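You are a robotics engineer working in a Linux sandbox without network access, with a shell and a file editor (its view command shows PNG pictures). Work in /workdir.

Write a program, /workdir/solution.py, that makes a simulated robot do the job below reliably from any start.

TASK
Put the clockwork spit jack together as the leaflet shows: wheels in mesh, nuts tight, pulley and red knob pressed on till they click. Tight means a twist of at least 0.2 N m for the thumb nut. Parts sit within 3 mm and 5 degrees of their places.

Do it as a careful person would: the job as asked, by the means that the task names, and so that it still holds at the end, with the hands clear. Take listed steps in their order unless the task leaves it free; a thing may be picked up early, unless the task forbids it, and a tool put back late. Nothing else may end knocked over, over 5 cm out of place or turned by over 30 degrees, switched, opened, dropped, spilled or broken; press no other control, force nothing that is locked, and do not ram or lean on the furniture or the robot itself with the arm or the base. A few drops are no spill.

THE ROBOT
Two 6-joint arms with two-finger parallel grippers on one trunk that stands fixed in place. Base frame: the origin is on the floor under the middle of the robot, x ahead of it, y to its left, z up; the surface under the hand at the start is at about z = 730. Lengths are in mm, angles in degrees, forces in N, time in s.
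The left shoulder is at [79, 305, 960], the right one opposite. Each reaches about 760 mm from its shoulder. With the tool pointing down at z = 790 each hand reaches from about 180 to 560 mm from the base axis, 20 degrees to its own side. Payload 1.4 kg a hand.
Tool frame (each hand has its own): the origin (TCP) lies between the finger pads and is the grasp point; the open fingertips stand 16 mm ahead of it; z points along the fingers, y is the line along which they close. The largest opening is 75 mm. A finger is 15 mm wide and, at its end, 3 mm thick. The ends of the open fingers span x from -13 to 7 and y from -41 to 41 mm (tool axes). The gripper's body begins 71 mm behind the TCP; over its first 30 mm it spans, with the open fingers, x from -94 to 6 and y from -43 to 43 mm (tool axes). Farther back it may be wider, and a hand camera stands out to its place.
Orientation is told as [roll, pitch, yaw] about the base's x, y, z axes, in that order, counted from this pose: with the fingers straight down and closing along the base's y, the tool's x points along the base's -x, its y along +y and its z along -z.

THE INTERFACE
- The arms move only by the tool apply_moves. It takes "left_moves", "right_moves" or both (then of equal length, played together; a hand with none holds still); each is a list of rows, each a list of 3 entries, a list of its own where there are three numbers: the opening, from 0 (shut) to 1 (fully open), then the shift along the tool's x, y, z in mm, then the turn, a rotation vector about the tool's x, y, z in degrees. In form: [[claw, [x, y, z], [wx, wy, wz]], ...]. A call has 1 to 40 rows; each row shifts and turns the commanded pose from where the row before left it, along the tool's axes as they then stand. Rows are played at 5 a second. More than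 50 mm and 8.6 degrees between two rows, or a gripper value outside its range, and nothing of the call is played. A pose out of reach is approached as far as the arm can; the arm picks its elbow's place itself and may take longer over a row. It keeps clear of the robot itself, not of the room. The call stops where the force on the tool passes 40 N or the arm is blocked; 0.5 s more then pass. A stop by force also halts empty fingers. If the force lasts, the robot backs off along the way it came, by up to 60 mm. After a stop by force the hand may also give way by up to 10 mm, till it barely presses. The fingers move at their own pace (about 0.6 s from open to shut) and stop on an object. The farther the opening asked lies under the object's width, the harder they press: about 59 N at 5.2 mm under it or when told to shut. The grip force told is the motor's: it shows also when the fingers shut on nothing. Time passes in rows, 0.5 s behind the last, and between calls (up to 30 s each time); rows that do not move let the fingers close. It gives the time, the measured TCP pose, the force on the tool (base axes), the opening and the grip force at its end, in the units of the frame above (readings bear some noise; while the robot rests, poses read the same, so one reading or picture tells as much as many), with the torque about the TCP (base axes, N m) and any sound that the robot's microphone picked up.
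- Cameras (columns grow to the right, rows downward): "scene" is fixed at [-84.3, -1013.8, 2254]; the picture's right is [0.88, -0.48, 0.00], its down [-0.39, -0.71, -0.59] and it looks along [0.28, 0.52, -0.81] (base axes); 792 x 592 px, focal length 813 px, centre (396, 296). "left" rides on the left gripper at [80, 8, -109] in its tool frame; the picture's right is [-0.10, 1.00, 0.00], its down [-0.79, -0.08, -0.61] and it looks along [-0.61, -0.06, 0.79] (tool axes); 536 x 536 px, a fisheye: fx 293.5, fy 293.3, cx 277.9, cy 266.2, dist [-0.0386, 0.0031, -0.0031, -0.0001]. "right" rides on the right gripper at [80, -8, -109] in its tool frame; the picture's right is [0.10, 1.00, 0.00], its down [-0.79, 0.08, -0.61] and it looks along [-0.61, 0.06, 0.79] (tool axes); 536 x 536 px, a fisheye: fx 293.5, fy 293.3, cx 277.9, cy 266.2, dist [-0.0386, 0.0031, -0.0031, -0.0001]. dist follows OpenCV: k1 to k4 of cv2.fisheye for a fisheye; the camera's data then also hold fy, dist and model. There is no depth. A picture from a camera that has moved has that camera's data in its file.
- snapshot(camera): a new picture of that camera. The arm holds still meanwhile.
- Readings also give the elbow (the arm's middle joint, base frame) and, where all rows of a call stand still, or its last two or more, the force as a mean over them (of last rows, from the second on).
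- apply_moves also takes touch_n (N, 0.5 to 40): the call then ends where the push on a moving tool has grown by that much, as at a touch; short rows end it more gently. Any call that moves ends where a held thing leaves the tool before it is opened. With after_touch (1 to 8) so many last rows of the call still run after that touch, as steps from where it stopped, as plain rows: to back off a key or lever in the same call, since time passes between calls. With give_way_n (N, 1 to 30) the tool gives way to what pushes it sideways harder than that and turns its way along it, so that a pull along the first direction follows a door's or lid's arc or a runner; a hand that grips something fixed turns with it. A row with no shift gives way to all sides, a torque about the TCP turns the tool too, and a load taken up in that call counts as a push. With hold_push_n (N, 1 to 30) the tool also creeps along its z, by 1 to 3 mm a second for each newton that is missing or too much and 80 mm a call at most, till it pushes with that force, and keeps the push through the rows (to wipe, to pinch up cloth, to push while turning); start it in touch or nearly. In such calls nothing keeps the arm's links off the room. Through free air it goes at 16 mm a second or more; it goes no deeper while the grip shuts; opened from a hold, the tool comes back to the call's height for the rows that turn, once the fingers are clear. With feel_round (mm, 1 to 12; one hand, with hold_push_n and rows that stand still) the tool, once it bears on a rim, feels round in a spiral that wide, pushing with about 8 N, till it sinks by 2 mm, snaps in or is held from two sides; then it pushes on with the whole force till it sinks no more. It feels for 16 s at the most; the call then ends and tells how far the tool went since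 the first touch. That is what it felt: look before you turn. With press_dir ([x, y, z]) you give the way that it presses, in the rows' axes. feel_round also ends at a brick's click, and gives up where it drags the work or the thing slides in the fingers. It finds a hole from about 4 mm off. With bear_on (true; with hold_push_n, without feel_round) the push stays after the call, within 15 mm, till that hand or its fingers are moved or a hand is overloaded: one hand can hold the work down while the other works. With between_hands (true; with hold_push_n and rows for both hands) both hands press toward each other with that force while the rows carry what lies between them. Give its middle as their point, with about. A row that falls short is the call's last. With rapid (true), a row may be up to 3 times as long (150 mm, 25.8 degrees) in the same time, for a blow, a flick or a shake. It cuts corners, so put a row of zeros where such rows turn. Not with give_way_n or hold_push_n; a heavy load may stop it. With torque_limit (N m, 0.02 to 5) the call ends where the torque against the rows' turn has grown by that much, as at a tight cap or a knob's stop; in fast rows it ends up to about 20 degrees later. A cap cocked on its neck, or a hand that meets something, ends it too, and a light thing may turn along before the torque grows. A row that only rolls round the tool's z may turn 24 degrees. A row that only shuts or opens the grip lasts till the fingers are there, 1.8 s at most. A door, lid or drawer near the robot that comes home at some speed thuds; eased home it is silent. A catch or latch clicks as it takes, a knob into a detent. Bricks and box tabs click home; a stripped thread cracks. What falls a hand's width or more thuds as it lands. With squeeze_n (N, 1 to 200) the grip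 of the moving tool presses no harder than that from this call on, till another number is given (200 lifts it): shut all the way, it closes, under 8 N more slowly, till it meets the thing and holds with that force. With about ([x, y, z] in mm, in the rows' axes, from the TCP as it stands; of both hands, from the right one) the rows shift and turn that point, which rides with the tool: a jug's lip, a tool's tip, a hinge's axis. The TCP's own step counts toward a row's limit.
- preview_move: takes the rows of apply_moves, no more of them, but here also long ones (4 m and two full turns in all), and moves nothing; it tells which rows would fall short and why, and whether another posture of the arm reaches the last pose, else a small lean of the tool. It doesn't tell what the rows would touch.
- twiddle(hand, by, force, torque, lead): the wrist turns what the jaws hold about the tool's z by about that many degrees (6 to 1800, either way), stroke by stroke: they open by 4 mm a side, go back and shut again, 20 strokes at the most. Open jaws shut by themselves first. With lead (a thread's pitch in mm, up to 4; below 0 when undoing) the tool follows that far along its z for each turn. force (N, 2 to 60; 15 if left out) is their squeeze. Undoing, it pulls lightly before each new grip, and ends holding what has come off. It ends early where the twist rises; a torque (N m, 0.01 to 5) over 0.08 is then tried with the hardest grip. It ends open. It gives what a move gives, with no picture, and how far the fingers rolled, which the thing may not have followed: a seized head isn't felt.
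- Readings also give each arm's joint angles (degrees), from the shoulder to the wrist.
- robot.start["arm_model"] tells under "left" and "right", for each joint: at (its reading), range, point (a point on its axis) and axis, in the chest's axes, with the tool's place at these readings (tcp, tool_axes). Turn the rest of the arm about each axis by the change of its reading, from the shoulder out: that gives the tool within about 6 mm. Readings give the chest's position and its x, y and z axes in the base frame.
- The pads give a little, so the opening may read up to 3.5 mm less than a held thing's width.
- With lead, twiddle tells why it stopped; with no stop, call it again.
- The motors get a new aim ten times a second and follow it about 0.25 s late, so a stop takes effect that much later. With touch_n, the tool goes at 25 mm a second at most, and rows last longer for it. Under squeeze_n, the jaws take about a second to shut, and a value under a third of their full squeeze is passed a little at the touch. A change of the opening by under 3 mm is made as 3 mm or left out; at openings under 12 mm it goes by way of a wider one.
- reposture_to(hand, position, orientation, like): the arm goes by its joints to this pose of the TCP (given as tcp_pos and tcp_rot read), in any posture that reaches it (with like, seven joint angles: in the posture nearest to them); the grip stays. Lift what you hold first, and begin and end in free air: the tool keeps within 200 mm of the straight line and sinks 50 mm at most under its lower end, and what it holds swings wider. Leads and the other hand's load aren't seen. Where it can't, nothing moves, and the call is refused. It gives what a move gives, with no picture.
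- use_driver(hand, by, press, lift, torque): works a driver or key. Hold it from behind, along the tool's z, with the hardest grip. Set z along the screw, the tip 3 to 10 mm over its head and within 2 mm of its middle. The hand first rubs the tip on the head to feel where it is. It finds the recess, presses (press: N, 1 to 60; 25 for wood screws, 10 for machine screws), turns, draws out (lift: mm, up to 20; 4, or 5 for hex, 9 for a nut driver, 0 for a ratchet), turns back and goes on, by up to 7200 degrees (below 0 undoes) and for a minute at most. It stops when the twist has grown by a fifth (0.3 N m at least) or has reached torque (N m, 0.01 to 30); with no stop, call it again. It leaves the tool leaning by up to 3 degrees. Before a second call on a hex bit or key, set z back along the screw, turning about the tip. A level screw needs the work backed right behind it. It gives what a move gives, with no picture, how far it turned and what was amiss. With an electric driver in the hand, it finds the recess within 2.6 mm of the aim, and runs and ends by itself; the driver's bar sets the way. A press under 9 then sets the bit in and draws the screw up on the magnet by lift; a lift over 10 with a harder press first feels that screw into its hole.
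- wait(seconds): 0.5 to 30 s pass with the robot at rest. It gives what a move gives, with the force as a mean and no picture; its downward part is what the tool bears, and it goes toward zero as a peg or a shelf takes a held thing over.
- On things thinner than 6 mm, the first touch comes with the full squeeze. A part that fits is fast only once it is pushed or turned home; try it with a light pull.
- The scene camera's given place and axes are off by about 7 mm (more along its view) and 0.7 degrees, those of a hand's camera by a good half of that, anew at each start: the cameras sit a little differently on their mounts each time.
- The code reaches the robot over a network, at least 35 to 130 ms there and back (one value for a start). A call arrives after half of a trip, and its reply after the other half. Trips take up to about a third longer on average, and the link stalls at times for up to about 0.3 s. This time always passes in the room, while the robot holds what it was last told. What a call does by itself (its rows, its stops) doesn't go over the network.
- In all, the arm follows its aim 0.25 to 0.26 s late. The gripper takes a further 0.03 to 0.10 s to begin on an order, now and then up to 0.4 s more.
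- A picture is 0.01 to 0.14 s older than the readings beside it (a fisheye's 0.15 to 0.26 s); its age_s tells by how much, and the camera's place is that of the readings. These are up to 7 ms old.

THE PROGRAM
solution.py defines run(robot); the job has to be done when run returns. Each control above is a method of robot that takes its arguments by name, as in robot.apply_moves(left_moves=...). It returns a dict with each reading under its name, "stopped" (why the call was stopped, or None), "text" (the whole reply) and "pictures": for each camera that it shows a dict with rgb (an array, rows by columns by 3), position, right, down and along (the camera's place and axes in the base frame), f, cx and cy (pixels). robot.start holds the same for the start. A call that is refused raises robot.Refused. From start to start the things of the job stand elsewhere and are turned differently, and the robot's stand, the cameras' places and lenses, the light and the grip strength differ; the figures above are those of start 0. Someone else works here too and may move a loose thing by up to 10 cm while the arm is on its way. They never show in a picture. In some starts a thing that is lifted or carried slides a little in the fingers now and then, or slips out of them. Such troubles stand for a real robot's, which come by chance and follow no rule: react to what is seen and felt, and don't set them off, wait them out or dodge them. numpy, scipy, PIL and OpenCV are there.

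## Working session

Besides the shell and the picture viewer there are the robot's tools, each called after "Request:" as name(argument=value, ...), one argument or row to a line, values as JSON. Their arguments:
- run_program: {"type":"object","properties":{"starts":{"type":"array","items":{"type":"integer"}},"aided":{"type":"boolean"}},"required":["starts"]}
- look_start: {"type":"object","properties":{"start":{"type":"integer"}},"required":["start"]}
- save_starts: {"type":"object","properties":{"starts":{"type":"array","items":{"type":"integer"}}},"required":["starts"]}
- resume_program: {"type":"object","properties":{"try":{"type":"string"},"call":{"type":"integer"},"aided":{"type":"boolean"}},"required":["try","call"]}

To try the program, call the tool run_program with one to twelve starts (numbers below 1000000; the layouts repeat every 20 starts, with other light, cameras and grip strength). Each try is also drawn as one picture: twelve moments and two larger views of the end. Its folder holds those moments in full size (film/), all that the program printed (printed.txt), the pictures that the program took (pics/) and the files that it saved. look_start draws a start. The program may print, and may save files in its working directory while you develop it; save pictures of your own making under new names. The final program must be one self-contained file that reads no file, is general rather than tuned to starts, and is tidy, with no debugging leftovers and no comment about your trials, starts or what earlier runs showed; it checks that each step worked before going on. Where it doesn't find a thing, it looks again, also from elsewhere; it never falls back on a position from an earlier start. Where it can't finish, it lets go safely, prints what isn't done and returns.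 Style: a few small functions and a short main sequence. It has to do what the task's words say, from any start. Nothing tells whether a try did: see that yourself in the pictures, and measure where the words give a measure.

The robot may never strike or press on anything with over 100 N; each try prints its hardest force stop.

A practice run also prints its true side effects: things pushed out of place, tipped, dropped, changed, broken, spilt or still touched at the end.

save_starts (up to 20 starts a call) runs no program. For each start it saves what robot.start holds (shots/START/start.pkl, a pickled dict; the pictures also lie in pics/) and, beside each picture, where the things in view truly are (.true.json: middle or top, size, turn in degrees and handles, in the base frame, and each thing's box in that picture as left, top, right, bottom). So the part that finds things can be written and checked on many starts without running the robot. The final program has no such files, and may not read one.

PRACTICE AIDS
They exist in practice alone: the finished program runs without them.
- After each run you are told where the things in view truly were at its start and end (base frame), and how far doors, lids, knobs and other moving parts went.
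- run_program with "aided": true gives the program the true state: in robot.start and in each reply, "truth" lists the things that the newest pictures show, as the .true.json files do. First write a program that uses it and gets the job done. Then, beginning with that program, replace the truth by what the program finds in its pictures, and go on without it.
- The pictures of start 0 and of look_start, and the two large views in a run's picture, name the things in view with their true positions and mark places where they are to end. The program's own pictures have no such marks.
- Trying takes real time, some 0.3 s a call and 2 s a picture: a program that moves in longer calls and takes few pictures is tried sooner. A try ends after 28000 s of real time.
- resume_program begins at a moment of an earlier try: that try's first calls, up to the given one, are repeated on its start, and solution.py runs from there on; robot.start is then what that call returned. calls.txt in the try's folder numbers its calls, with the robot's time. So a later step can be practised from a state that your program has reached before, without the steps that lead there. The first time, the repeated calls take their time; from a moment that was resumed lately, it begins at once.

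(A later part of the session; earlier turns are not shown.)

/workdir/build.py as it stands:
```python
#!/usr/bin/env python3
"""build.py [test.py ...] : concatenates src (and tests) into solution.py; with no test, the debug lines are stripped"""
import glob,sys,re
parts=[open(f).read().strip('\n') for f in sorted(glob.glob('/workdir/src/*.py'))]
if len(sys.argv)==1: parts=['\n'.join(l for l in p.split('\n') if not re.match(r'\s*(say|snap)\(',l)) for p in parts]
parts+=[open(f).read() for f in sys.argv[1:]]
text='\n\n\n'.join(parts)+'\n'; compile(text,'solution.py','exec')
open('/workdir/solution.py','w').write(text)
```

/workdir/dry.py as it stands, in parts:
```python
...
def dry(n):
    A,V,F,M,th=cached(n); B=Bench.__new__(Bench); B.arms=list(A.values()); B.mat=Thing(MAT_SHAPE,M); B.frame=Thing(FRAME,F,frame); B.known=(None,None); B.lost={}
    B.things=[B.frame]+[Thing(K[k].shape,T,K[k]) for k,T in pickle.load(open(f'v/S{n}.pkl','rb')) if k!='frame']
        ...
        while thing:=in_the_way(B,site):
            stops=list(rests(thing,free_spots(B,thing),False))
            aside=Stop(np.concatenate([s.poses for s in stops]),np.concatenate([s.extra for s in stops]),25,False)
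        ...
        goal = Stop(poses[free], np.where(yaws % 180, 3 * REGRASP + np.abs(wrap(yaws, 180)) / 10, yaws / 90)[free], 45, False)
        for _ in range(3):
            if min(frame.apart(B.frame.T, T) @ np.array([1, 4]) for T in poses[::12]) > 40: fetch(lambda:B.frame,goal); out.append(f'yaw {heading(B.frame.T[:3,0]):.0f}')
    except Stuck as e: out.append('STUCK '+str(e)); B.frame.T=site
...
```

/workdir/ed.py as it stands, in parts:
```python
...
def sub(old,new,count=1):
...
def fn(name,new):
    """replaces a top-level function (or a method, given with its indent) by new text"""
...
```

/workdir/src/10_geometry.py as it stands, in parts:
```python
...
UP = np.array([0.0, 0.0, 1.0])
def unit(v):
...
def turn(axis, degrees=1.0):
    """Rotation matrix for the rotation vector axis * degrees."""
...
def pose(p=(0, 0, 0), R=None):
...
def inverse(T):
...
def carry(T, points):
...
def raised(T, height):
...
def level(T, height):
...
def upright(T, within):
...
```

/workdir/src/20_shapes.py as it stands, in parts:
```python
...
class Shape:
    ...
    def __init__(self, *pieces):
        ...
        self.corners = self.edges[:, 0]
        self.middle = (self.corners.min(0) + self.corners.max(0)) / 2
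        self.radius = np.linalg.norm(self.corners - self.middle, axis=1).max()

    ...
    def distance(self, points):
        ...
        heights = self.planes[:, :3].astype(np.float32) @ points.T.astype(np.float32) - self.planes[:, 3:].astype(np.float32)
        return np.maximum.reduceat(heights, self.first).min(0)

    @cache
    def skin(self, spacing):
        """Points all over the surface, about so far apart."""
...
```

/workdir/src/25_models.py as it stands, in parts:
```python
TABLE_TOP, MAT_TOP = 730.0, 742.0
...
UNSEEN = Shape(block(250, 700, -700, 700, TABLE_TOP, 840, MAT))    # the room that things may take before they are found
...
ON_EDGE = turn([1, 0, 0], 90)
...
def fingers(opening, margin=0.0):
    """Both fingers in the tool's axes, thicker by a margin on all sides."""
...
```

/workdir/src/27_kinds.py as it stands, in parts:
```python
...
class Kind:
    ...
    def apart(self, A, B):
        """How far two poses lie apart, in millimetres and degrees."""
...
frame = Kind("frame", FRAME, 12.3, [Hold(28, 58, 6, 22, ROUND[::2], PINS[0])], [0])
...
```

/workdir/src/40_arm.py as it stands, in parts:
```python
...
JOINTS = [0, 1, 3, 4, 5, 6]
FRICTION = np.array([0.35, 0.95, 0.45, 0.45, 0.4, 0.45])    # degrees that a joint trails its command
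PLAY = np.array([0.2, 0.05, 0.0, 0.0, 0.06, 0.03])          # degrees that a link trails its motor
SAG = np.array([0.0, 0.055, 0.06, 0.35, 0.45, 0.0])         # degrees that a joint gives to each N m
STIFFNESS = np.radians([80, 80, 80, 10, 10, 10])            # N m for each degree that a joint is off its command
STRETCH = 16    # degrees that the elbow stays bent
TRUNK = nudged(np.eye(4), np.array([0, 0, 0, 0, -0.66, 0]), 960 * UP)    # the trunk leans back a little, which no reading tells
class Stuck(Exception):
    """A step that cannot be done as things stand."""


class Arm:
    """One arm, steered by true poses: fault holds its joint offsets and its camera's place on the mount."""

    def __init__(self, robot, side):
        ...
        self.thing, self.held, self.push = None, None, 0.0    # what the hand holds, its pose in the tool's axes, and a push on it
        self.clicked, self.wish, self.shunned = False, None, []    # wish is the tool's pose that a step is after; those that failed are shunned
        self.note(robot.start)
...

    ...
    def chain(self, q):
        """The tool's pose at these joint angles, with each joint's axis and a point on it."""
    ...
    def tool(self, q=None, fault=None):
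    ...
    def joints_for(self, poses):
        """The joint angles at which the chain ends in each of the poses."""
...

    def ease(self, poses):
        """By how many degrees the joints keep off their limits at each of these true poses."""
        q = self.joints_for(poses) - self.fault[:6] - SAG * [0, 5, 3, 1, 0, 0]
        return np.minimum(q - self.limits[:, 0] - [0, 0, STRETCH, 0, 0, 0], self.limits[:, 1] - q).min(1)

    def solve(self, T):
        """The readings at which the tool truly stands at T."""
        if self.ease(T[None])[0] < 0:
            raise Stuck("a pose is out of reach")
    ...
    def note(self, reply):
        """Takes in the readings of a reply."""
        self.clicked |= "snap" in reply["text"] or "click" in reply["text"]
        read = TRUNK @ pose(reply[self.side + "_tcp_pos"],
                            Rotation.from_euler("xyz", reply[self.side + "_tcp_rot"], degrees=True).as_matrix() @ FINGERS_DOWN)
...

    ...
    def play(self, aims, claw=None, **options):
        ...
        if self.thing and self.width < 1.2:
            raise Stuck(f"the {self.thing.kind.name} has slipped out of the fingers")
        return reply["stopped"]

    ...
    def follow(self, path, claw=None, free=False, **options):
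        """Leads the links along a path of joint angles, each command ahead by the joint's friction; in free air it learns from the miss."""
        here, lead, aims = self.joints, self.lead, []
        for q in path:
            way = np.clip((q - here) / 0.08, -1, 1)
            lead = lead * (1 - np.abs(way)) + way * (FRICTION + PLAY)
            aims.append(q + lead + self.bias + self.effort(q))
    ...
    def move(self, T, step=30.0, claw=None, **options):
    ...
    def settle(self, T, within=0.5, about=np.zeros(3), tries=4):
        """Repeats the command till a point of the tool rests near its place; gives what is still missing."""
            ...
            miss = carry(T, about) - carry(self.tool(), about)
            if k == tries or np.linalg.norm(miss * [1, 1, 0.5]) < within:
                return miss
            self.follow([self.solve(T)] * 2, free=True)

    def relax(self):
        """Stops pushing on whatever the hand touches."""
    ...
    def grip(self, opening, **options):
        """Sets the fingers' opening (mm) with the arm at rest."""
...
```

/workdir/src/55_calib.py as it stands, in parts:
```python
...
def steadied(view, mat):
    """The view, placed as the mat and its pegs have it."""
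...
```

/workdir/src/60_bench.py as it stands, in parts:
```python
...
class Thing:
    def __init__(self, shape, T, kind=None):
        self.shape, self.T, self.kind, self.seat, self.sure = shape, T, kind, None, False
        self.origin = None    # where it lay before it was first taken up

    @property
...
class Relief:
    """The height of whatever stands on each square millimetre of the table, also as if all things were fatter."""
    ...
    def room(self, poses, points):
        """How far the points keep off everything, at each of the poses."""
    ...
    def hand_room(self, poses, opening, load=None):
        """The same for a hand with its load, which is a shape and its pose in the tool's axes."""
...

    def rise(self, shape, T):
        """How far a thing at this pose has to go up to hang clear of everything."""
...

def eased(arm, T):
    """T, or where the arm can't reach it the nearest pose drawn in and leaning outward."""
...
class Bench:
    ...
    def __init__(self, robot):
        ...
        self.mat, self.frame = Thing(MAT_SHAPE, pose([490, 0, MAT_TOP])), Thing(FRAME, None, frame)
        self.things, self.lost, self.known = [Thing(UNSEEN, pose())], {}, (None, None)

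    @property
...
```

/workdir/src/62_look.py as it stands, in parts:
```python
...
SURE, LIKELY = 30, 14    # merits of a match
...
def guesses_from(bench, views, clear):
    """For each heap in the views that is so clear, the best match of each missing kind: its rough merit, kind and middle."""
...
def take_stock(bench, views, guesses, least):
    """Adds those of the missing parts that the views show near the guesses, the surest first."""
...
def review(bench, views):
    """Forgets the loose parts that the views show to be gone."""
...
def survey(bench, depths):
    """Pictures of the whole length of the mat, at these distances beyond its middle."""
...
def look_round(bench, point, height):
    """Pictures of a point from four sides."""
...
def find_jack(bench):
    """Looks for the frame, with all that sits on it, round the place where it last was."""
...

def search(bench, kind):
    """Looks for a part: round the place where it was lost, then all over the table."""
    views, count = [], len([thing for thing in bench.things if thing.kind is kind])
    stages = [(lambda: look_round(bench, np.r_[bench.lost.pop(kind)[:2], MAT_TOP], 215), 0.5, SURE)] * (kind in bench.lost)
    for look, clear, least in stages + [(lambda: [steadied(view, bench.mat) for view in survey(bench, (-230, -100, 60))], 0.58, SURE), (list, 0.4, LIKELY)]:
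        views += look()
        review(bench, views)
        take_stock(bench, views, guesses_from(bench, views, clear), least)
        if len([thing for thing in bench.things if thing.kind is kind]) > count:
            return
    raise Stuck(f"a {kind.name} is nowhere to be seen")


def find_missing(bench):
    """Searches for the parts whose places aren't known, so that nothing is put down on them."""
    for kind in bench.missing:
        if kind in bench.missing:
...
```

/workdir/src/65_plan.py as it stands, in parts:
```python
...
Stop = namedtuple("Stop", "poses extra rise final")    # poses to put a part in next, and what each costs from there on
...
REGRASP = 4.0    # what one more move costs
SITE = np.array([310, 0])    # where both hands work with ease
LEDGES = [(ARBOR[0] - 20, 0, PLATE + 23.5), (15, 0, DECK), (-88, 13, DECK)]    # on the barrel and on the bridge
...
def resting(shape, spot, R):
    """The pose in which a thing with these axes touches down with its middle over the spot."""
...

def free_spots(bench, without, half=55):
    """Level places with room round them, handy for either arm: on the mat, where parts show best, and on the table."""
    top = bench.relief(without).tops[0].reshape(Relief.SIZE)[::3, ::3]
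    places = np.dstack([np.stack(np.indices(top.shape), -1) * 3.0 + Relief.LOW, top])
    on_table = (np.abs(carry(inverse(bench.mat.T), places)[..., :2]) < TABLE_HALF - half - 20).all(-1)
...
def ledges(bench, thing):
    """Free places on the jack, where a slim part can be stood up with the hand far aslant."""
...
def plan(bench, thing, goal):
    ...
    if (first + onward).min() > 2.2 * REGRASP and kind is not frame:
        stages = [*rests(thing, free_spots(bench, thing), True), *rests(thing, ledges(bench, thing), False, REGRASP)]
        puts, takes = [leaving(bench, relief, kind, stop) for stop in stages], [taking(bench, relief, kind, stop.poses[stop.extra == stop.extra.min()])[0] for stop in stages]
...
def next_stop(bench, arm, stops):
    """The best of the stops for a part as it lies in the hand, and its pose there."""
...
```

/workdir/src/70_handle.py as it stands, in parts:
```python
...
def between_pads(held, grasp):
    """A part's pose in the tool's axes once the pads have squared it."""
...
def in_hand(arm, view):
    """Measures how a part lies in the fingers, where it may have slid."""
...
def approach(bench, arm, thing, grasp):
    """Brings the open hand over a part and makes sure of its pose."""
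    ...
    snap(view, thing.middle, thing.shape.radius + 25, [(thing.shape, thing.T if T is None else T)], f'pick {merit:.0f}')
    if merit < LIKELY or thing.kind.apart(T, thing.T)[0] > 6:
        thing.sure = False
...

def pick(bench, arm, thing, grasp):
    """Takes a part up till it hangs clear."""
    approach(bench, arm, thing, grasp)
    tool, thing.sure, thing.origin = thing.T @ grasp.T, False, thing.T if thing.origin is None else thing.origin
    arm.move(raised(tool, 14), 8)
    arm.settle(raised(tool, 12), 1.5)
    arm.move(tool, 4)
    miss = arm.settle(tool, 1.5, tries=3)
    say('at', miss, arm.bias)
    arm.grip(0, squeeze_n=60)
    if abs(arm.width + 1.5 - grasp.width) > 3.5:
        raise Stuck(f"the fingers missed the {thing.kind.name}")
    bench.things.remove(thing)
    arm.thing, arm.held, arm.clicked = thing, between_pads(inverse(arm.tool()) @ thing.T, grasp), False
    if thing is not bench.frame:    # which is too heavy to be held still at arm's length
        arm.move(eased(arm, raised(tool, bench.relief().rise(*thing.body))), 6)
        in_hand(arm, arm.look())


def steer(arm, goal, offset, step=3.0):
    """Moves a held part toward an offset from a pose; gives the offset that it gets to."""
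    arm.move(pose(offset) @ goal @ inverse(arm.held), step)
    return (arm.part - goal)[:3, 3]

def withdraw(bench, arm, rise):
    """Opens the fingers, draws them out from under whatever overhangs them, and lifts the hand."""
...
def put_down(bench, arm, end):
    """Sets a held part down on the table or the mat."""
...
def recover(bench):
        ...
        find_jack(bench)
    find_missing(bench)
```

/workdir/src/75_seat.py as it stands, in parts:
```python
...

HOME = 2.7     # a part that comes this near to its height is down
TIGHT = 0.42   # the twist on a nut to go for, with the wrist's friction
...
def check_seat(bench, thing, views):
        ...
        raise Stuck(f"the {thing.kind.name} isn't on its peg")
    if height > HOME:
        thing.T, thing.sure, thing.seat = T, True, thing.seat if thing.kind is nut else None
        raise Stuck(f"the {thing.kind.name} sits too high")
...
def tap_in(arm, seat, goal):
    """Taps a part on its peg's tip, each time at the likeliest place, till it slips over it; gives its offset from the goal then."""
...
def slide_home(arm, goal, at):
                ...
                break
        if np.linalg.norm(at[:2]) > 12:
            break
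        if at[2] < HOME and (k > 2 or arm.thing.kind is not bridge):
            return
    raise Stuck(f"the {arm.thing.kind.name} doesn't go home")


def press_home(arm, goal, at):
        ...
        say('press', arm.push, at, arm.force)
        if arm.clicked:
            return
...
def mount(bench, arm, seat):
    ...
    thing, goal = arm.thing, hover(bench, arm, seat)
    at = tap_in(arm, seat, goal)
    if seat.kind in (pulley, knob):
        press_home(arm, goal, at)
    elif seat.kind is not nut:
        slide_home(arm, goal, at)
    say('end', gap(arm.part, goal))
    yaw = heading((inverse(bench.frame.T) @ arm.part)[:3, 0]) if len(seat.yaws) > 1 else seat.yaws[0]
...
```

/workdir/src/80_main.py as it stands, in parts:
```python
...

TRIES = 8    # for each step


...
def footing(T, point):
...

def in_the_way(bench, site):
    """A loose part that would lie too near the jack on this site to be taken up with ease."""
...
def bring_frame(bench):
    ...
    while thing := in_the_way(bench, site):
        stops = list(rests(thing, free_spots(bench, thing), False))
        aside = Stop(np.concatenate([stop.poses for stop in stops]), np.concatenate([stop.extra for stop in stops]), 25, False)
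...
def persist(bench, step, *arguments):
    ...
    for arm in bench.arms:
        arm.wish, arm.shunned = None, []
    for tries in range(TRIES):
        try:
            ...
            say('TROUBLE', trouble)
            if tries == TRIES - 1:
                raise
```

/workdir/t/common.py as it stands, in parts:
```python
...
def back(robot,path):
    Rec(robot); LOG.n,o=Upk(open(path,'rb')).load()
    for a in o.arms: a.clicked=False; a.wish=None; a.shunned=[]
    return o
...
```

```bash
cd /workdir && cat > _e.py <<'E'
from ed import *
sub('''        return np.maximum.reduceat(heights, self.first).min(0)
''','''        return np.maximum(np.maximum.reduceat(heights, self.first).min(0), (np.abs(points - self.middle) - self.half).max(1))
''')
sub('''        self.middle = (self.corners.min(0) + self.corners.max(0)) / 2
''','''        self.middle, self.half = (self.corners.min(0) + self.corners.max(0)) / 2, np.ptp(self.corners, axis=0) / 2
''')
# arm
sub('''FRICTION = np.array([0.35, 0.95, 0.45, 0.45, 0.4, 0.45])    # degrees that a joint trails its command
''','''FRICTION = np.array([0.32, 0.42, 0.45, 0.37, 0.35, 0.36])   # degrees that a joint trails its command
REACH_FRICTION = np.array([0, 0.0013, 0, 0, 0, 0])          # and more for each millimetre that the hand reaches out
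''')
sub('''        here, lead, aims = self.joints, self.lead, []
''','''        here, lead, aims = self.joints, self.lead, []
        friction = FRICTION + PLAY + REACH_FRICTION * np.linalg.norm(self.chain(path[-1])[0][:2, 3] - self.base[:2])
''')
sub("way * (FRICTION + PLAY)","way * friction")
sub("STRETCH = 16 ","STRETCH = 22 ")
fn('    ease','''
    def ease(self, poses):
        """By how many degrees the joints keep off their limits at each of these true poses; the wrist bends less on a stretched arm."""
        true = self.joints_for(poses)
        read = true - self.fault[:6] - SAG * [0, 5, 3, 1, 0, 0]
        return np.c_[np.minimum(true, read) - self.limits[:, 0] - [0, 0, STRETCH, 0, 0, 0], self.limits[:, 1] - np.maximum(true, read),
                     64 + 0.45 * true[:, 2] - true[:, 3]].min(1)
''')
sub('''    """A step that cannot be done as things stand."""
''','''    """A step that cannot be done as things stand."""


class Slipped(Stuck):
    """A part has left the fingers."""
''')
sub('''            raise Stuck(f"the {self.thing.kind.name} has slipped''','''            raise Slipped(f"the {self.thing.kind.name} has slipped''')
sub('''        self.clicked, self.wish, self.shunned = False, None, []    # wish''','''        self.wish, self.shunned = None, []    # wish''')
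sub('''        self.clicked |= "snap" in reply["text"] or "click" in reply["text"]
''','''        if self.thing:
            self.thing.clicked |= "snap" in reply["text"] or "click" in reply["text"]
''')
sub('''        self.origin = None    # where it lay before it was first taken up
''','''        self.clicked, self.origin = False, None    # origin is where it last lay off the jack
''')
sub('''            if k == tries or np.linalg.norm(miss * [1, 1, 0.5]) < within:
                return miss
            self.follow([self.solve(T)] * 2, free=True)
''','''            if k == tries or np.linalg.norm(miss * [1, 1, 0.5]) < within:
                return miss
            if self.follow([self.solve(T)] * 2, free=True):
                raise Stuck("the hand has met something")
''')
# bench
sub('''    def rise(self, shape, T):''','''    def way_in(self, tool, opening):
        """The pose beside a grasp at which the open fingers come down with most room."""
        along = unit(tool[:3, 1] * [1, 1, 0])
        offsets = np.array([a * np.cross(UP, along) + b * along for a, b in product((0, -4, 4), (0, -2, 2))])
        rooms = self.hand_room(np.array([pose(offset + 4 * UP) @ tool for offset in offsets]), opening)
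        return pose(offsets[np.argmax(np.minimum(rooms, 5) - np.linalg.norm(offsets, axis=1) / 3)]) @ tool

    def rise(self, shape, T):''')
sub('''        self.things, self.lost, self.known = [Thing(UNSEEN, pose())], {}, (None, None)
''','''        self.things, self.known = [Thing(UNSEEN, pose())], (None, None)
        self.lost, self.in_vain = {}, 0    # where a part of each kind went missing, and how many searches have failed
''')
# plan
fn('rests','''
def rests(bench, thing, spots, lying, risk=0.0):
    """Stops on the spots: upright or nearly; if lying, also as the part lies now, and a disc on its edge."""
    kind, yaws, relief = thing.kind, [turn(UP, yaw) for yaw in range(0, 360, 30)], bench.relief(without=thing)
    axes = yaws[:max(1, 12 // len(kind.spins))]
    if lying:
        axes = axes + [yaw @ thing.T[:3, :3] for yaw in yaws if not upright(thing.T, 40)]
        axes = axes + [yaw @ ON_EDGE for yaw in yaws if kind.lean and thing.T[2, 2] < -0.5]
    for spot, R in product(spots, axes):
        tilts = [tilt for tilt in (0, -15, 15, -30, 30) if abs(tilt) <= kind.lean]
        spins = [spin for spin in kind.spins[:, :3, :3] if R[2, 2] > 0.7 or abs((R @ spin)[2, 1]) < 0.3 or len(kind.spins) < 5]
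        poses = [resting(kind.shape, spot, R @ spin @ turn([0, 1, 0], tilt)) for tilt in tilts for spin in spins]
        if kind.shape.radius < FREE or relief.room(raised(poses[0], 8.5)[None], kind.shape.skin(5.0))[0] >= 8:
            yield Stop(np.array(poses), np.repeat(risk + (spot[2] < MAT_TOP - 1) + np.abs(tilts) / 10, len(spins)), 25, False)
''')
sub('''SITE = np.array([310, 0]) ''','''FREE = 55        # the least radius of a free spot
SITE = np.array([310, 0]) ''')
sub('''def free_spots(bench, without, half=55):''','''def free_spots(bench, thing):''')
sub('''    top = bench.relief(without).tops[0].reshape(Relief.SIZE)[::3, ::3]
''','''    top, half = bench.relief(without=thing).tops[0].reshape(Relief.SIZE)[::3, ::3], max(FREE, round(0.65 * thing.shape.radius))
''')
sub('''[*rests(thing, free_spots(bench, thing), True), *rests(thing, ledges(bench, thing), False, REGRASP)]''','''[*rests(bench, thing, free_spots(bench, thing), True), *rests(bench, thing, ledges(bench, thing), False, REGRASP)]''')
sub('''        for _ in range(3):
            further''','''        for _ in range(3):
            further''')
sub('''list(rests(thing, free_spots(bench, thing), False))''','''list(rests(bench, thing, free_spots(bench, thing), False))''')
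# handle
sub('''thing.kind.apart(T, thing.T)[0] > 6:''','''thing.kind.apart(T, thing.T)[0] > max(6, thing.shape.radius / 10):''')
fn('pick','''
def pick(bench, arm, thing, grasp):
    """Takes a part up till it hangs clear."""
    approach(bench, arm, thing, grasp)
    tool, thing.sure = thing.T @ grasp.T, False
    if thing is bench.frame or footing(bench.frame.T, thing.middle) > 0:
        thing.origin = thing.T
    beside = bench.relief().way_in(tool, arm.width)
    say('way in', (beside - tool)[:3, 3])
    arm.move(raised(beside, 14), 8)
    if np.linalg.norm(arm.settle(raised(beside, 12), 1.5)) > 8 or arm.move(beside, 4) or np.linalg.norm(arm.settle(tool, 1.5, tries=3)) > 5:
        say('at', (tool - arm.tool())[:3, 3], arm.bias)
        raise Stuck(f"the fingers don't get round the {thing.kind.name}")
    say('at', (tool - arm.tool())[:3, 3], arm.bias)
    arm.grip(0, squeeze_n=60)
    if abs(arm.width + 1.5 - grasp.width) > 3.5:
        raise Stuck(f"the fingers missed the {thing.kind.name}")
    bench.things.remove(thing)
    arm.thing, arm.held, thing.clicked = thing, between_pads(inverse(arm.tool()) @ thing.T, grasp), False
    if thing is not bench.frame:    # which is too heavy to be held still at arm's length
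        arm.move(eased(arm, raised(tool, bench.relief().rise(*thing.body))), 6)
        in_hand(arm, arm.look())
''')
fn('recover','''
def unload(bench, arm):
    """Leaves a hand empty and in free air; what it holds goes to a free spot, or back where it came from."""
    thing, arm.push = arm.thing, 0.0
    if thing and arm.width > 1.2:
        with suppress(Stuck):
            arm.move(eased(arm, raised(arm.tool(), bench.relief().rise(thing.shape, arm.part))), 6)
            thing.T = arm.part
            homes = [Stop(thing.origin @ thing.kind.twins, REGRASP, 25, False)] if thing.origin is not None else []
            put_down(bench, arm, next_stop(bench, arm, [*rests(bench, thing, free_spots(bench, thing), True), *homes])[1])
    if arm.thing is bench.frame:
        thing.T = level(arm.part, MAT_TOP)
        bench.things.append(thing)
    elif arm.thing:
        bench.lost[thing.kind] = arm.tool()[:3, 3]
    if thing:
        thing.sure, arm.thing = False, None
    if arm.claw == 0 or bench.relief().hand_room(arm.tool()[None], arm.width)[0] < 8:
        arm.relax()
        withdraw(bench, arm, 40)


def recover(bench):
    """After a mishap: empties the hands, shuns the pose that failed, and makes sure of the frame and of what was lost."""
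    for arm in bench.arms:
        arm.shunned, arm.wish = arm.shunned + [arm.wish] * (arm.wish is not None), None
        unload(bench, arm)
        arm.wish = None
    if not bench.frame.sure:
        find_jack(bench)
    find_missing(bench, list(bench.lost))
''')
# seat
sub('''HOME = 2.7 ''','''PRESSED = pulley, knob
HOME = 2.7 ''')
sub('''    if height > HOME:
        thing.T, thing.sure, thing.seat''','''    if not thing.clicked if thing.kind in PRESSED else height > HOME:
        thing.T, thing.sure, thing.seat''')
sub('''        if np.linalg.norm(at[:2]) > 12:
            break
        if at[2] < HOME and (k > 2 or arm.thing.kind is not bridge):
            return
    raise Stuck(f"the {arm.thing.kind.name} doesn't go home")
''','''        if np.linalg.norm(at[:2]) > 12 or at[2] < HOME and (k > 2 or arm.thing.kind is not bridge):
            break
    if np.linalg.norm(at[:2]) > 12 or at[2] > 11:    # from less high it may still drop home once it is let go
        raise Stuck(f"the {arm.thing.kind.name} doesn't go home")
''')
sub("        if arm.clicked:","        if arm.thing.clicked:")
sub('''    at = tap_in(arm, seat, goal)
    if seat.kind in (pulley, knob):
        press_home(arm, goal, at)
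    elif seat.kind is not nut:
        slide_home(arm, goal, at)
''','''    with suppress(Slipped):    # over its peg it may well drop home
        at = tap_in(arm, seat, goal)
        if seat.kind in PRESSED:
            press_home(arm, goal, at)
        elif seat.kind is not nut:
            slide_home(arm, goal, at)
''')
# look
fn('search','''
def search(bench, kind):
    """Looks for a part: round the place where it was lost, then all over the table, each time from other places."""
    views, count = [], len([thing for thing in bench.things if thing.kind is kind])
    depths = np.array([-230, -100, 60]) + 35 * ((bench.in_vain + 1) % 3 - 1)
    stages = [(lambda: look_round(bench, np.r_[bench.lost.pop(kind)[:2], MAT_TOP], 215), 0.5, SURE)] * (kind in bench.lost)
    for look, clear, least in stages + [(lambda: [steadied(view, bench.mat) for view in survey(bench, depths)], 0.58, SURE), (list, 0.4, LIKELY)]:
        views += look()
        review(bench, views)
        take_stock(bench, views, guesses_from(bench, views, clear), least)
        if len([thing for thing in bench.things if thing.kind is kind]) > count:
            return
    bench.in_vain += 1
    raise Stuck(f"a {kind.name} is nowhere to be seen")
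''')
sub('''def find_missing(bench):
    """Searches for the parts whose places aren't known, so that nothing is put down on them."""
    for kind in bench.missing:''','''def find_missing(bench, kinds):
    """Searches for the parts of these kinds whose places aren't known, so that nothing is put down on them."""
    for kind in kinds:''')
sub('''LIKELY)
    find_missing(bench)''','''LIKELY)
    find_missing(bench, bench.missing)''')
sub('''            if tries == TRIES - 1:''','''            if tries == TRIES - 1 or bench.in_vain > SEARCHES:''')
sub('''TRIES = 8    # for each step
''','''TRIES, SEARCHES = 8, 3    # how often a step may fail, and a search for a part
''')
sub('''        arm.wish, arm.shunned = None, []
    for tries''','''        arm.wish, arm.shunned, bench.in_vain = None, [], 0
    for tries''')
E
python3 _e.py && sed -i 's/rests(thing,free_spots/rests(B,thing,free_spots/; s/B.lost={}/B.lost={}; B.in_vain=0/' dry.py && sed -i 's/for a in o.arms: a.clicked=False; a.wish=None; a.shunned=\[\]/o.in_vain=0\n    for a in o.arms: a.wish=None; a.shunned=[]\n    for t in o.things: t.clicked=getattr(t,"clicked",False)/' t/common.py && grep -n "footing" src/*.py | head; cat dev.py | head -40; cat ck.py
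```

```text
src/70_handle.py:49:    if thing is bench.frame or footing(bench.frame.T, thing.middle) > 0:
src/80_main.py:10:def footing(T, point):
src/80_main.py:18:        distance = footing(site, thing.middle) - thing.shape.radius
src/80_main.py:31:               + sum(np.clip((60 - footing(T, thing.middle)) / 30, 0, 1) for thing in bench.loose))
import glob,pickle,sys,json,time
import numpy as np,cv2
np.set_printoptions(precision=2,suppress=True,linewidth=200)
import os
try: os.remove("/workdir/v/m.png")
except OSError: pass
for _f in sorted(glob.glob('/workdir/src/[0-8]*.py')): exec(compile(open(_f).read(),_f,'exec'))
def crop(v,c,half=50,scale=5,things=(),blockers=(),gamma=0.75,aspect=1.0,dots=True):
    """upright pinhole crop around world point c with model edges drawn"""
    c=np.array(c,float); z=unit(c-v.eye); x=unit(np.cross(z,UP)) if abs(z[2])<0.97 else unit(np.cross(z,-v.T[:3,1])*-1); y=np.cross(z,x)
    H=int(2*half*scale); W=int(H*aspect)
    a,b=np.meshgrid((np.arange(W)-W/2)/scale,(np.arange(H)-H/2)/scale)
    im=cv2.remap(v.rgb,v.project(c+a[...,None]*x+b[...,None]*y).astype(np.float32),None,cv2.INTER_CUBIC)
    im=(255*(im/255)**gamma).astype(np.uint8); L=np.linalg.norm(c-v.eye)
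    for k,(s,T) in enumerate(things):
        P=v.trace(s,T,[t for j,t in enumerate(things) if j!=k]+list(blockers),2.0)[0]-v.eye
        for p in P:
            u=int(round((p@x/(p@z)*L*scale+W/2))); w=int(round((p@y/(p@z)*L*scale+H/2)))
            if 0<=u<W-1 and 0<=w<H-1: im[w:w+(2 if scale>3 else 1),u:u+(2 if scale>3 else 1)]=[(0,255,0),(255,0,255),(0,255,255),(255,0,0)][k%4]
    return im
def tile(ims,cols,out='/workdir/v/m.png',labels=None):
    h=max(i.shape[0] for i in ims); w=max(i.shape[1] for i in ims); W=np.zeros((h*((len(ims)+cols-1)//cols),w*min(cols,len(ims)),3),np.uint8)
    for k,i in enumerate(ims):
        W[k//cols*h:k//cols*h+i.shape[0],k%cols*w:k%cols*w+i.shape[1]]=i
        if labels is not None: cv2.putText(W,str(labels[k]),(k%cols*w+2,k//cols*h+12),0,0.42,(255,255,0),1)
    cv2.imwrite(out,W[...,::-1])
def edge_ids(shape,T,eye,spacing):
    a,b,n1,n2=shape.edges.transpose(1,0,2); look=carry(inverse(T),eye)-a
    one,two=(look*n1).sum(1)>0,(look*n2).sum(1)>0; ids=np.nonzero((one!=two)|(shape.sharp&one))[0]
    ends=np.cumsum(np.linalg.norm(np.cross((b-a)[ids],unit(look[ids])),axis=1)); at=np.arange(spacing/2,ends[-1],spacing); i=np.searchsorted(ends,at)
    return ids[i],1-(ends[i]-at)/np.diff(np.r_[0,ends])[i]
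def fit_dims(make,x,obs,blurs=(2,1.5,1,1,.7,.7,.7),prior=2.0,free=None,cams=False):
    """make(x)->Shape ; obs: list of [T, [views], dof(6)] ; fits x and each T (and view poses if cams)"""
    x=np.array(x,float); x0=x.copy(); n=len(x); free=np.arange(n) if free is None else np.array(free)
    for blur in blurs:
        m=len(free); cache={}
        def shapes(key):
            if key not in cache:
                mk=(lambda y:make(y)) if key is None else (lambda y:make(y,key))
                S=mk(x); cache[key]=S,[(mk(x+0.01*np.eye(n)[j]).edges[:,:2]-S.edges[:,:2])*100 for j in free]
from dev import *
import types,io
say=lambda *a:print('##',*a); snap=lambda *a:None
import dev; dev.say=say; dev.snap=snap
class Upk(pickle.Unpickler):
    def persistent_load(s,k): return SEATS[k[1]] if isinstance(k,tuple) else None if k=='LOG' else getattr(dev,k)
def ck(run,name):
    B=Upk(open(glob.glob(f'/workdir/runs/{run}*')[0]+f'/{name}.pk','rb')).load()[1]
    for a in B.arms: a.wish=None; a.shunned=[]
    return B
def picmap(run):
    d=sorted(glob.glob(f'/workdir/runs/{run}*'))[0]
    ns=[int(l.split()[0]) for l in open(d+'/calls.txt') if 'snapshot' in l]; fs=sorted(glob.glob(d+'/pics/*.png'),key=lambda f:int(os.path.basename(f).split('_')[0]))[3:]
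    return dict(zip(ns[::-1],fs[::-1]))
def pic(B,run,n):
    """view number n (LOG.n after the snapshot) of a run, placed by the arm model"""
    f=picmap(run)[n]; d=json.load(open(f[:-3]+'json')); d['rgb']=cv2.imread(f)[...,::-1].copy()
    arm=B.arms[f.endswith('right.png')]; v=View(d); T=TRUNK@v.told@inverse(arm.lens); q=arm.joints_for(T[None])[0]
    here,J=arm.rates(q); q=q+np.linalg.solve(J.T@J+.01*np.eye(6),J.T@gap(T,here))
    w=([75]+[float(l.split(' w ')[1].split()[0]) for l in open(os.path.dirname(f)+'/../log.txt') if ' w ' in l and '##' not in l and int(l[1:l.index(']')])<=n and l.split()[1]==arm.side[0]])[-1]
    v.n=n; return arm.own(v,q,w)
def pics(B,run,a,b): return [pic(B,run,n) for n in sorted(picmap(run)) if a<=n<=b]
def ck_before(run,n):
    d=glob.glob(f'/workdir/runs/{run}')[0]; name=None
    for l in open(d+'/log.txt'):
        if '=====' in l and int(l[1:l.index(']')])<=n and 'finished' not in l: name=l.split()[3]
    return ck(run+'/..'[:0],name)
def ck(run,name):
    B=Upk(open((glob.glob(f'/workdir/runs/{run}')+glob.glob(f'/workdir/runs/{run}*'))[0]+f'/{name}.pk','rb')).load()[1]
    for a in B.arms: a.wish=None; a.shunned=[]
    return B
```

```bash
cd /workdir && cat > _e.py <<'E'
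from ed import *
sub('''*homes])[1])
''','''*homes])[1])
    if arm.thing and arm.width > 1.2:    # for want of a better place it is lowered till it touches
        with suppress(Stuck):
            arm.move(eased(arm, raised(arm.tool(), TABLE_TOP - carry(arm.part, thing.shape.corners)[:, 2].min())), 5, touch_n=6)
''')
s=open('src/80_main.py').read()
i=s.index('def footing'); j=s.index('def in_the_way'); f=s[i:j]
open('src/80_main.py','w').write(s[:i]+s[j:])
sub('def eased(arm, T):',f+'def eased(arm, T):')
E
python3 _e.py; export OMP_NUM_THREADS=1 OPENBLAS_NUM_THREADS=1; (python3 dry.py 0 1 2 3 4 5 6 7 8 9 > v/d0.txt 2>&1 &  python3 dry.py 10 11 12 13 14 15 16 17 18 19 > v/d1.txt 2>&1; wait); grep -v "^##" v/d0.txt v/d1.txt -h | cut -c1-700
```

```text
0 22s site [280.   0.] | aside ratchet | yaw -90 | pillar T88l:1/1 T88l:1/1 T0l:0/0 
1 13s site [300.   0.] | yaw -88 | pillar T88l:2/2 T0l:0/1  | bridge T0r:2/6 
2 13s site [285.   0.] | yaw -90 | pillar T89l:2/1 T0l:0/1  | thumb nut T25l:1/1 T0l:1/0 
3 26s site [280.   0.] | yaw -89 | pillar T89l:1/1 T89l:3/1 T0l:0/0  | thumb nut T175r:2/1 T105r:1/1 T0r:1/1 
4 23s site [310.   0.] | yaw -90 | fly T81l:2/6 T0l:0/0  | pillar T88l:1/1 T88l:1/1 T90l:2/1 T0l:0/0  | bridge T0r:1/0 T0r:1/0  | pawl T0l:4/3 
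5 20s site [285.   0.] | aside thumb nut | yaw -92 | large wheel T59l:1/0 T59l:2/0  | ratchet T35l:1/4  | pawl T0l:4/5  | pulley T91r:1/1 T0r:1/1 
6 9s site [285.   0.] | yaw -90 | thumb nut T32l:1/1 T0l:1/1 
7 12s site [310.   0.] | yaw -121 | yaw -91 | spring barrel T0l:1/6  | bridge T0r:1/0 T0r:1/0  | thumb nut T87r:2/2 T0r:1/1 
8 16s site [310.   0.] | yaw -91 | bridge T0r:2/4  | pawl T0r:1/5  | red knob T99r:1/2 T99r:2/1 T0r:1/1 
9 11s site [280.   0.] | yaw -90 | pillar T89l:1/2 T0l:0/0 
10 19s site [305.   0.] | yaw -92 | spring barrel T0l:2/3  | bridge T0r:2/4  | ratchet T40l:1/2 T0l:1/1  | pawl T45r:1/0 T45r:2/1  | red knob T0r:6/1 
11 19s site [310.   0.] | yaw -91 | small wheel T0l:1/6  | bridge T0r:1/0 T0r:1/0  | pawl T15l:2/5  | key T101r:1/1 T101l:3/8^ T0l:1/0 
12 15s site [280.   0.] | aside thumb nut | yaw -91 | pillar T90l:2/1 T0l:0/1  | sweep 19
13 8s site [280.  60.] | yaw -88
14 16s site [310.   0.] | yaw -92 | key T100r:1/1 T100r:7/1^ T0l:1/0 
15 9s site [305.   0.] | frame T0l:2/5  | yaw 89 | bridge T0r:1/0 T0r:1/0  | thumb nut T29l:1/1 T0r:1/1  | pawl T0l:1/5 
16 12s site [310.   0.] | yaw -88 | thumb nut T91r:1/1 T0r:1/1  | thumb nut T92r:2/2^ T0r:1/1 
17 12s site [295.   0.] | yaw -89 | bridge T0r:1/0 T0r:1/0  | thumb nut T50l:1/0 T0r:1/2 
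18 14s site [310.   0.] | yaw -88 | key T101r:1/1 T101r:8/1^ T0l:1/0 
19 11s site [290.   0.] | yaw -91 | thumb nut T47r:1/0 T0r:1/1 
```

```bash
cd /workdir && python3 build.py t/common.py && python3 -c "import ast;ast.parse(open('solution.py').read())"
```

```text
(no output)
```

Request:
run_program(
  starts=[0,2,3,5,8,9],
  aided=true,
)

```text
start 0: the program ran to its end; ended at 2300 s after 1067 calls; force stops 0; side effects: none; picture: runs/042_start0/film.png
truly, at the start (base frame, mm): jack frame middle [506.0, -123.0, 790.0], turned -90.0 degrees; spring barrel middle [534.0, 59.0, 769.0], turned 95.0 degrees; large wheel middle [504.0, 150.0, 777.0], turned 170.0 degrees; small wheel middle [356.0, 267.0, 757.0], turned 138.0 degrees; fan fly middle [454.0, 313.0, 769.0], turned -59.0 degrees; steel pillar middle [509.0, 269.0, 770.0], turned 65.0 degrees; steel pillar middle [563.0, 271.0, 770.0], turned -155.0 degrees; steel pillar middle [336.0, 195.0, 737.0], turned -91.0 degrees; brass bridge middle [534.0, -449.0, 776.0], turned -90.0 degrees; ratchet middle [365.0, 27.0, 745.0], turned -48.0 degrees; steel pawl middle [442.0, 158.0, 746.0], turned -13.0 degrees; winding key middle [413.0, -364.0, 763.0], turned -173.0 degrees; bronze bell middle [466.0, -293.0, 757.0], turned -90.0 degrees; thumb nut middle [378.0, -236.0, 749.0], turned -47.0 degrees; thumb nut middle [384.0, -552.0, 749.0], turned -147.0 degrees; thumb nut middle [394.0, -105.0, 749.0], turned 161.0 degrees
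truly, at the end (base frame, mm): jack frame middle [291.0, 29.0, 778.0], turned -90.0 degrees; spring barrel middle [290.0, 82.0, 771.0], turned 25.0 degrees; large wheel middle [300.0, 42.0, 779.0], turned 117.0 degrees; small wheel middle [284.0, 11.0, 770.0], turned 49.0 degrees; steel pillar middle [250.0, 117.0, 771.0], turned -23.0 degrees; steel pillar middle [330.0, 118.0, 771.0], turned 178.0 degrees; brass bridge middle [291.0, 28.0, 821.0], turned -89.0 degrees; ratchet middle [290.0, 82.0, 808.0], turned -89.0 degrees; steel pawl middle [279.0, 102.0, 808.0], turned -114.0 degrees; winding key middle [290.0, 82.0, 834.0], turned -90.0 degrees; bronze bell middle [291.0, -15.0, 823.0], turned -40.0 degrees; thumb nut middle [250.0, 117.0, 811.0], turned 55.0 degrees; thumb nut middle [291.0, -61.0, 811.0], turned -98.0 degrees; thumb nut middle [330.0, 117.0, 811.0], turned 165.0 degrees; boxwood pulley middle [300.0, 42.0, 812.0], turned -89.0 degrees; cream parts board middle [494.0, -125.0, 743.0], turned -90.0 degrees

start 2: the program ran to its end; ended at 2356 s after 1113 calls; force stops 0; side effects: none; picture: runs/042_start2/film.png
truly, at the start (base frame, mm): jack frame middle [556.0, 27.0, 790.0], turned -90.0 degrees; spring barrel middle [616.0, 216.0, 769.0], turned -46.0 degrees; large wheel middle [519.0, 297.0, 777.0], turned -90.0 degrees; small wheel middle [420.0, 345.0, 769.0], turned -72.0 degrees; fan fly middle [461.0, 243.0, 769.0], turned -71.0 degrees; steel pillar middle [456.0, 93.0, 770.0], turned -90.0 degrees; steel pillar middle [609.0, 309.0, 770.0], turned -137.0 degrees; steel pillar middle [385.0, 248.0, 737.0], turned 93.0 degrees; brass bridge middle [584.0, -299.0, 776.0], turned -90.0 degrees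; ratchet middle [422.0, 462.0, 746.0], turned 139.0 degrees; steel pawl middle [426.0, 61.0, 746.0], turned 9.0 degrees; winding key middle [467.0, -297.0, 763.0], turned -143.0 degrees; bronze bell middle [516.0, -143.0, 757.0], turned -90.0 degrees; thumb nut middle [407.0, 1.0, 740.0], turned 162.0 degrees; thumb nut middle [411.0, -421.0, 740.0], turned 48.0 degrees; thumb nut middle [444.0, -196.0, 751.0], turned 160.0 degrees
truly, at the end (base frame, mm): jack frame middle [287.0, -4.0, 778.0], turned -94.0 degrees; spring barrel middle [291.0, 49.0, 771.0], turned -127.0 degrees; large wheel middle [296.0, 8.0, 779.0], turned -168.0 degrees; small wheel middle [278.0, -22.0, 770.0], turned 177.0 degrees; fan fly middle [288.0, -51.0, 771.0], turned -79.0 degrees; steel pillar middle [333.0, 80.0, 771.0], turned -17.0 degrees; steel pillar middle [280.0, -93.0, 771.0], turned 129.0 degrees; steel pillar middle [253.0, 87.0, 771.0], turned 94.0 degrees; brass bridge middle [287.0, -5.0, 821.0], turned -94.0 degrees; ratchet middle [290.0, 49.0, 808.0], turned 87.0 degrees; steel pawl middle [280.0, 70.0, 808.0], turned -119.0 degrees; winding key middle [291.0, 48.0, 834.0], turned -94.0 degrees; bronze bell middle [283.0, -48.0, 823.0], turned -63.0 degrees; thumb nut middle [333.0, 81.0, 811.0], turned 17.0 degrees; thumb nut middle [280.0, -94.0, 811.0], turned 76.0 degrees; thumb nut middle [253.0, 87.0, 811.0], turned 111.0 degrees

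start 3: the program ran to its end; ended at 3661 s after 1645 calls; force stops 0; side effects: none; picture: runs/042_start3/film.png
truly, at the start (base frame, mm): jack frame middle [506.0, -23.0, 790.0], turned -90.0 degrees; spring barrel middle [519.0, 151.0, 769.0], turned 139.0 degrees; large wheel middle [443.0, 257.0, 777.0], turned -45.0 degrees; small wheel middle [444.0, 337.0, 769.0], turned -180.0 degrees; fan fly middle [542.0, 409.0, 769.0], turned -144.0 degrees; steel pillar middle [519.0, 352.0, 770.0], turned -171.0 degrees; steel pillar middle [563.0, 225.0, 770.0], turned 158.0 degrees; steel pillar middle [326.0, 278.0, 737.0], turned -88.0 degrees; brass bridge middle [534.0, -349.0, 776.0], turned -90.0 degrees; ratchet middle [356.0, 337.0, 741.0], turned -74.0 degrees; steel pawl middle [385.0, 407.0, 746.0], turned -30.0 degrees; winding key middle [379.0, -233.0, 763.0], turned -82.0 degrees; bronze bell middle [389.0, -47.0, 757.0], turned 131.0 degrees; thumb nut middle [455.0, -371.0, 749.0], turned -10.0 degrees; thumb nut middle [380.0, 52.0, 749.0], turned 75.0 degrees; thumb nut middle [453.0, -499.0, 737.0], turned -103.0 degrees
truly, at the end (base frame, mm): jack frame middle [290.0, -7.0, 778.0], turned -90.0 degrees; spring barrel middle [290.0, 46.0, 771.0], turned 111.0 degrees; large wheel middle [299.0, 6.0, 779.0], turned -113.0 degrees; small wheel middle [283.0, -25.0, 770.0], turned 71.0 degrees; fan fly middle [295.0, -54.0, 771.0], turned 106.0 degrees; steel pillar middle [290.0, -97.0, 771.0], turned 40.0 degrees; steel pillar middle [330.0, 81.0, 771.0], turned 33.0 degrees; steel pillar middle [249.0, 81.0, 771.0], turned 56.0 degrees; brass bridge middle [290.0, -9.0, 821.0], turned -90.0 degrees; ratchet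 middle [290.0, 46.0, 808.0], turned -179.0 degrees; steel pawl middle [278.0, 65.0, 808.0], turned -113.0 degrees; winding key middle [290.0, 45.0, 834.0], turned -90.0 degrees; bronze bell middle [290.0, -51.0, 823.0], turned 143.0 degrees; thumb nut middle [250.0, 81.0, 811.0], turned 11.0 degrees; thumb nut middle [330.0, 81.0, 811.0], turned 74.0 degrees; thumb nut middle [290.0, -97.0, 811.0], turned 108.0 degrees

start 5: the program ran to its end; ended at 3084 s after 1411 calls; force stops 0; side effects: none; picture: runs/042_start5/film.png
truly, at the start (base frame, mm): jack frame middle [556.0, -23.0, 790.0], turned -90.0 degrees; spring barrel middle [539.0, 155.0, 769.0], turned -90.0 degrees; large wheel middle [599.0, 447.0, 758.0], turned -15.0 degrees; small wheel middle [606.0, 341.0, 769.0], turned 89.0 degrees; fan fly middle [631.0, 274.0, 769.0], turned -4.0 degrees; steel pillar middle [422.0, 382.0, 770.0], turned -6.0 degrees; steel pillar middle [522.0, 236.0, 770.0], turned 27.0 degrees; steel pillar middle [455.0, 61.0, 770.0], turned 148.0 degrees; brass bridge middle [584.0, -349.0, 776.0], turned -90.0 degrees; ratchet middle [412.0, 134.0, 743.0], turned -47.0 degrees; steel pawl middle [614.0, 219.0, 746.0], turned -86.0 degrees; winding key middle [482.0, -480.0, 751.0], turned 170.0 degrees; bronze bell middle [433.0, -94.0, 757.0], turned -165.0 degrees; thumb nut middle [402.0, 39.0, 743.0], turned 91.0 degrees; thumb nut middle [487.0, -259.0, 749.0], turned 100.0 degrees; thumb nut middle [479.0, -436.0, 749.0], turned 64.0 degrees
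truly, at the end (base frame, mm): jack frame middle [288.0, 7.0, 778.0], turned -89.0 degrees; spring barrel middle [287.0, 60.0, 771.0], turned -102.0 degrees; large wheel middle [296.0, 21.0, 779.0], turned -22.0 degrees; small wheel middle [281.0, -11.0, 770.0], turned -26.0 degrees; steel pillar middle [289.0, -82.0, 771.0], turned -108.0 degrees; steel pillar middle [246.0, 95.0, 771.0], turned -64.0 degrees; steel pillar middle [326.0, 96.0, 771.0], turned 175.0 degrees; brass bridge middle [288.0, 6.0, 821.0], turned -89.0 degrees; ratchet middle [287.0, 60.0, 808.0], turned -176.0 degrees; steel pawl middle [276.0, 80.0, 808.0], turned -113.0 degrees; winding key middle [287.0, 60.0, 834.0], turned -87.0 degrees; bronze bell middle [288.0, -37.0, 823.0], turned -136.0 degrees; thumb nut middle [326.0, 96.0, 811.0], turned -105.0 degrees; thumb nut middle [246.0, 95.0, 811.0], turned 147.0 degrees; thumb nut middle [289.0, -83.0, 811.0], turned 118.0 degrees; boxwood pulley middle [296.0, 21.0, 812.0], turned -21.0 degrees

start 8: the program ran to its end; ended at 2307 s after 1091 calls; force stops 0; side effects: none; picture: runs/042_start8/film.png
truly, at the start (base frame, mm): jack frame middle [556.0, -123.0, 790.0], turned -90.0 degrees; spring barrel middle [564.0, 95.0, 769.0], turned 131.0 degrees; large wheel middle [433.0, 272.0, 777.0], turned -33.0 degrees; small wheel middle [514.0, 229.0, 769.0], turned -90.0 degrees; fan fly middle [557.0, 283.0, 769.0], turned 161.0 degrees; steel pillar middle [581.0, 237.0, 770.0], turned 89.0 degrees; steel pillar middle [510.0, 309.0, 770.0], turned -89.0 degrees; steel pillar middle [624.0, 185.0, 770.0], turned 170.0 degrees; brass bridge middle [584.0, -449.0, 776.0], turned -90.0 degrees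; ratchet middle [432.0, 129.0, 746.0], turned -145.0 degrees; steel pawl middle [429.0, -213.0, 746.0], turned -47.0 degrees; winding key middle [447.0, -452.0, 763.0], turned -16.0 degrees; bronze bell middle [440.0, -41.0, 757.0], turned 43.0 degrees; thumb nut middle [486.0, -288.0, 749.0], turned 13.0 degrees; thumb nut middle [424.0, -299.0, 749.0], turned 52.0 degrees; thumb nut middle [404.0, -356.0, 737.0], turned -3.0 degrees
truly, at the end (base frame, mm): jack frame middle [307.0, 4.0, 778.0], turned -89.0 degrees; spring barrel middle [305.0, 56.0, 771.0], turned 81.0 degrees; large wheel middle [316.0, 17.0, 779.0], turned -109.0 degrees; small wheel middle [300.0, -15.0, 770.0], turned 179.0 degrees; steel pillar middle [265.0, 91.0, 771.0], turned 11.0 degrees; steel pillar middle [344.0, 93.0, 771.0], turned -69.0 degrees; steel pillar middle [309.0, -86.0, 771.0], turned 72.0 degrees; brass bridge middle [307.0, 2.0, 821.0], turned -89.0 degrees; ratchet middle [305.0, 56.0, 808.0], turned 92.0 degrees; steel pawl middle [294.0, 76.0, 808.0], turned -115.0 degrees; winding key middle [306.0, 57.0, 834.0], turned 91.0 degrees; bronze bell middle [308.0, -40.0, 823.0], turned 31.0 degrees; thumb nut middle [265.0, 91.0, 811.0], turned 31.0 degrees; thumb nut middle [345.0, 93.0, 811.0], turned 48.0 degrees; thumb nut middle [309.0, -86.0, 811.0], turned 23.0 degrees; boxwood pulley middle [316.0, 17.0, 812.0], turned -39.0 degrees

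start 9: the program ran to its end; ended at 2401 s after 1079 calls; force stops 0; side effects: none; picture: runs/042_start9/film.png
truly, at the start (base frame, mm): jack frame middle [506.0, 127.0, 790.0], turned -90.0 degrees; spring barrel middle [558.0, 306.0, 769.0], turned -17.0 degrees; large wheel middle [362.0, 195.0, 766.0], turned 137.0 degrees; small wheel middle [457.0, 397.0, 769.0], turned 111.0 degrees; fan fly middle [448.0, 294.0, 769.0], turned -60.0 degrees; steel pillar middle [471.0, 465.0, 770.0], turned 174.0 degrees; steel pillar middle [513.0, 575.0, 758.0], turned -17.0 degrees; steel pillar middle [329.0, 382.0, 737.0], turned 89.0 degrees; brass bridge middle [534.0, -199.0, 776.0], turned -90.0 degrees; ratchet middle [403.0, 29.0, 746.0], turned 122.0 degrees; steel pawl middle [390.0, 320.0, 746.0], turned 20.0 degrees; winding key middle [371.0, -266.0, 763.0], turned 150.0 degrees; bronze bell middle [466.0, -43.0, 757.0], turned -90.0 degrees; thumb nut middle [391.0, 91.0, 749.0], turned -6.0 degrees; thumb nut middle [422.0, -329.0, 737.0], turned 63.0 degrees; thumb nut middle [452.0, -132.0, 749.0], turned -157.0 degrees
truly, at the end (base frame, mm): jack frame middle [277.0, 2.0, 778.0], turned -90.0 degrees; spring barrel middle [277.0, 55.0, 771.0], turned -119.0 degrees; large wheel middle [286.0, 15.0, 779.0], turned 78.0 degrees; small wheel middle [270.0, -16.0, 770.0], turned 1.0 degrees; steel pillar middle [237.0, 90.0, 771.0], turned 77.0 degrees; steel pillar middle [277.0, -87.0, 771.0], turned -137.0 degrees; steel pillar middle [317.0, 91.0, 771.0], turned -110.0 degrees; brass bridge middle [277.0, 2.0, 821.0], turned -90.0 degrees; ratchet middle [277.0, 55.0, 808.0], turned -179.0 degrees; steel pawl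 middle [266.0, 76.0, 808.0], turned -115.0 degrees; winding key middle [277.0, 55.0, 834.0], turned -90.0 degrees; bronze bell middle [277.0, -42.0, 823.0], turned -71.0 degrees; thumb nut middle [317.0, 90.0, 811.0], turned 4.0 degrees; thumb nut middle [277.0, -88.0, 811.0], turned -159.0 degrees; thumb nut middle [237.0, 90.0, 811.0], turned -115.0 degrees; boxwood pulley middle [286.0, 15.0, 812.0], turned -62.0 degrees
```

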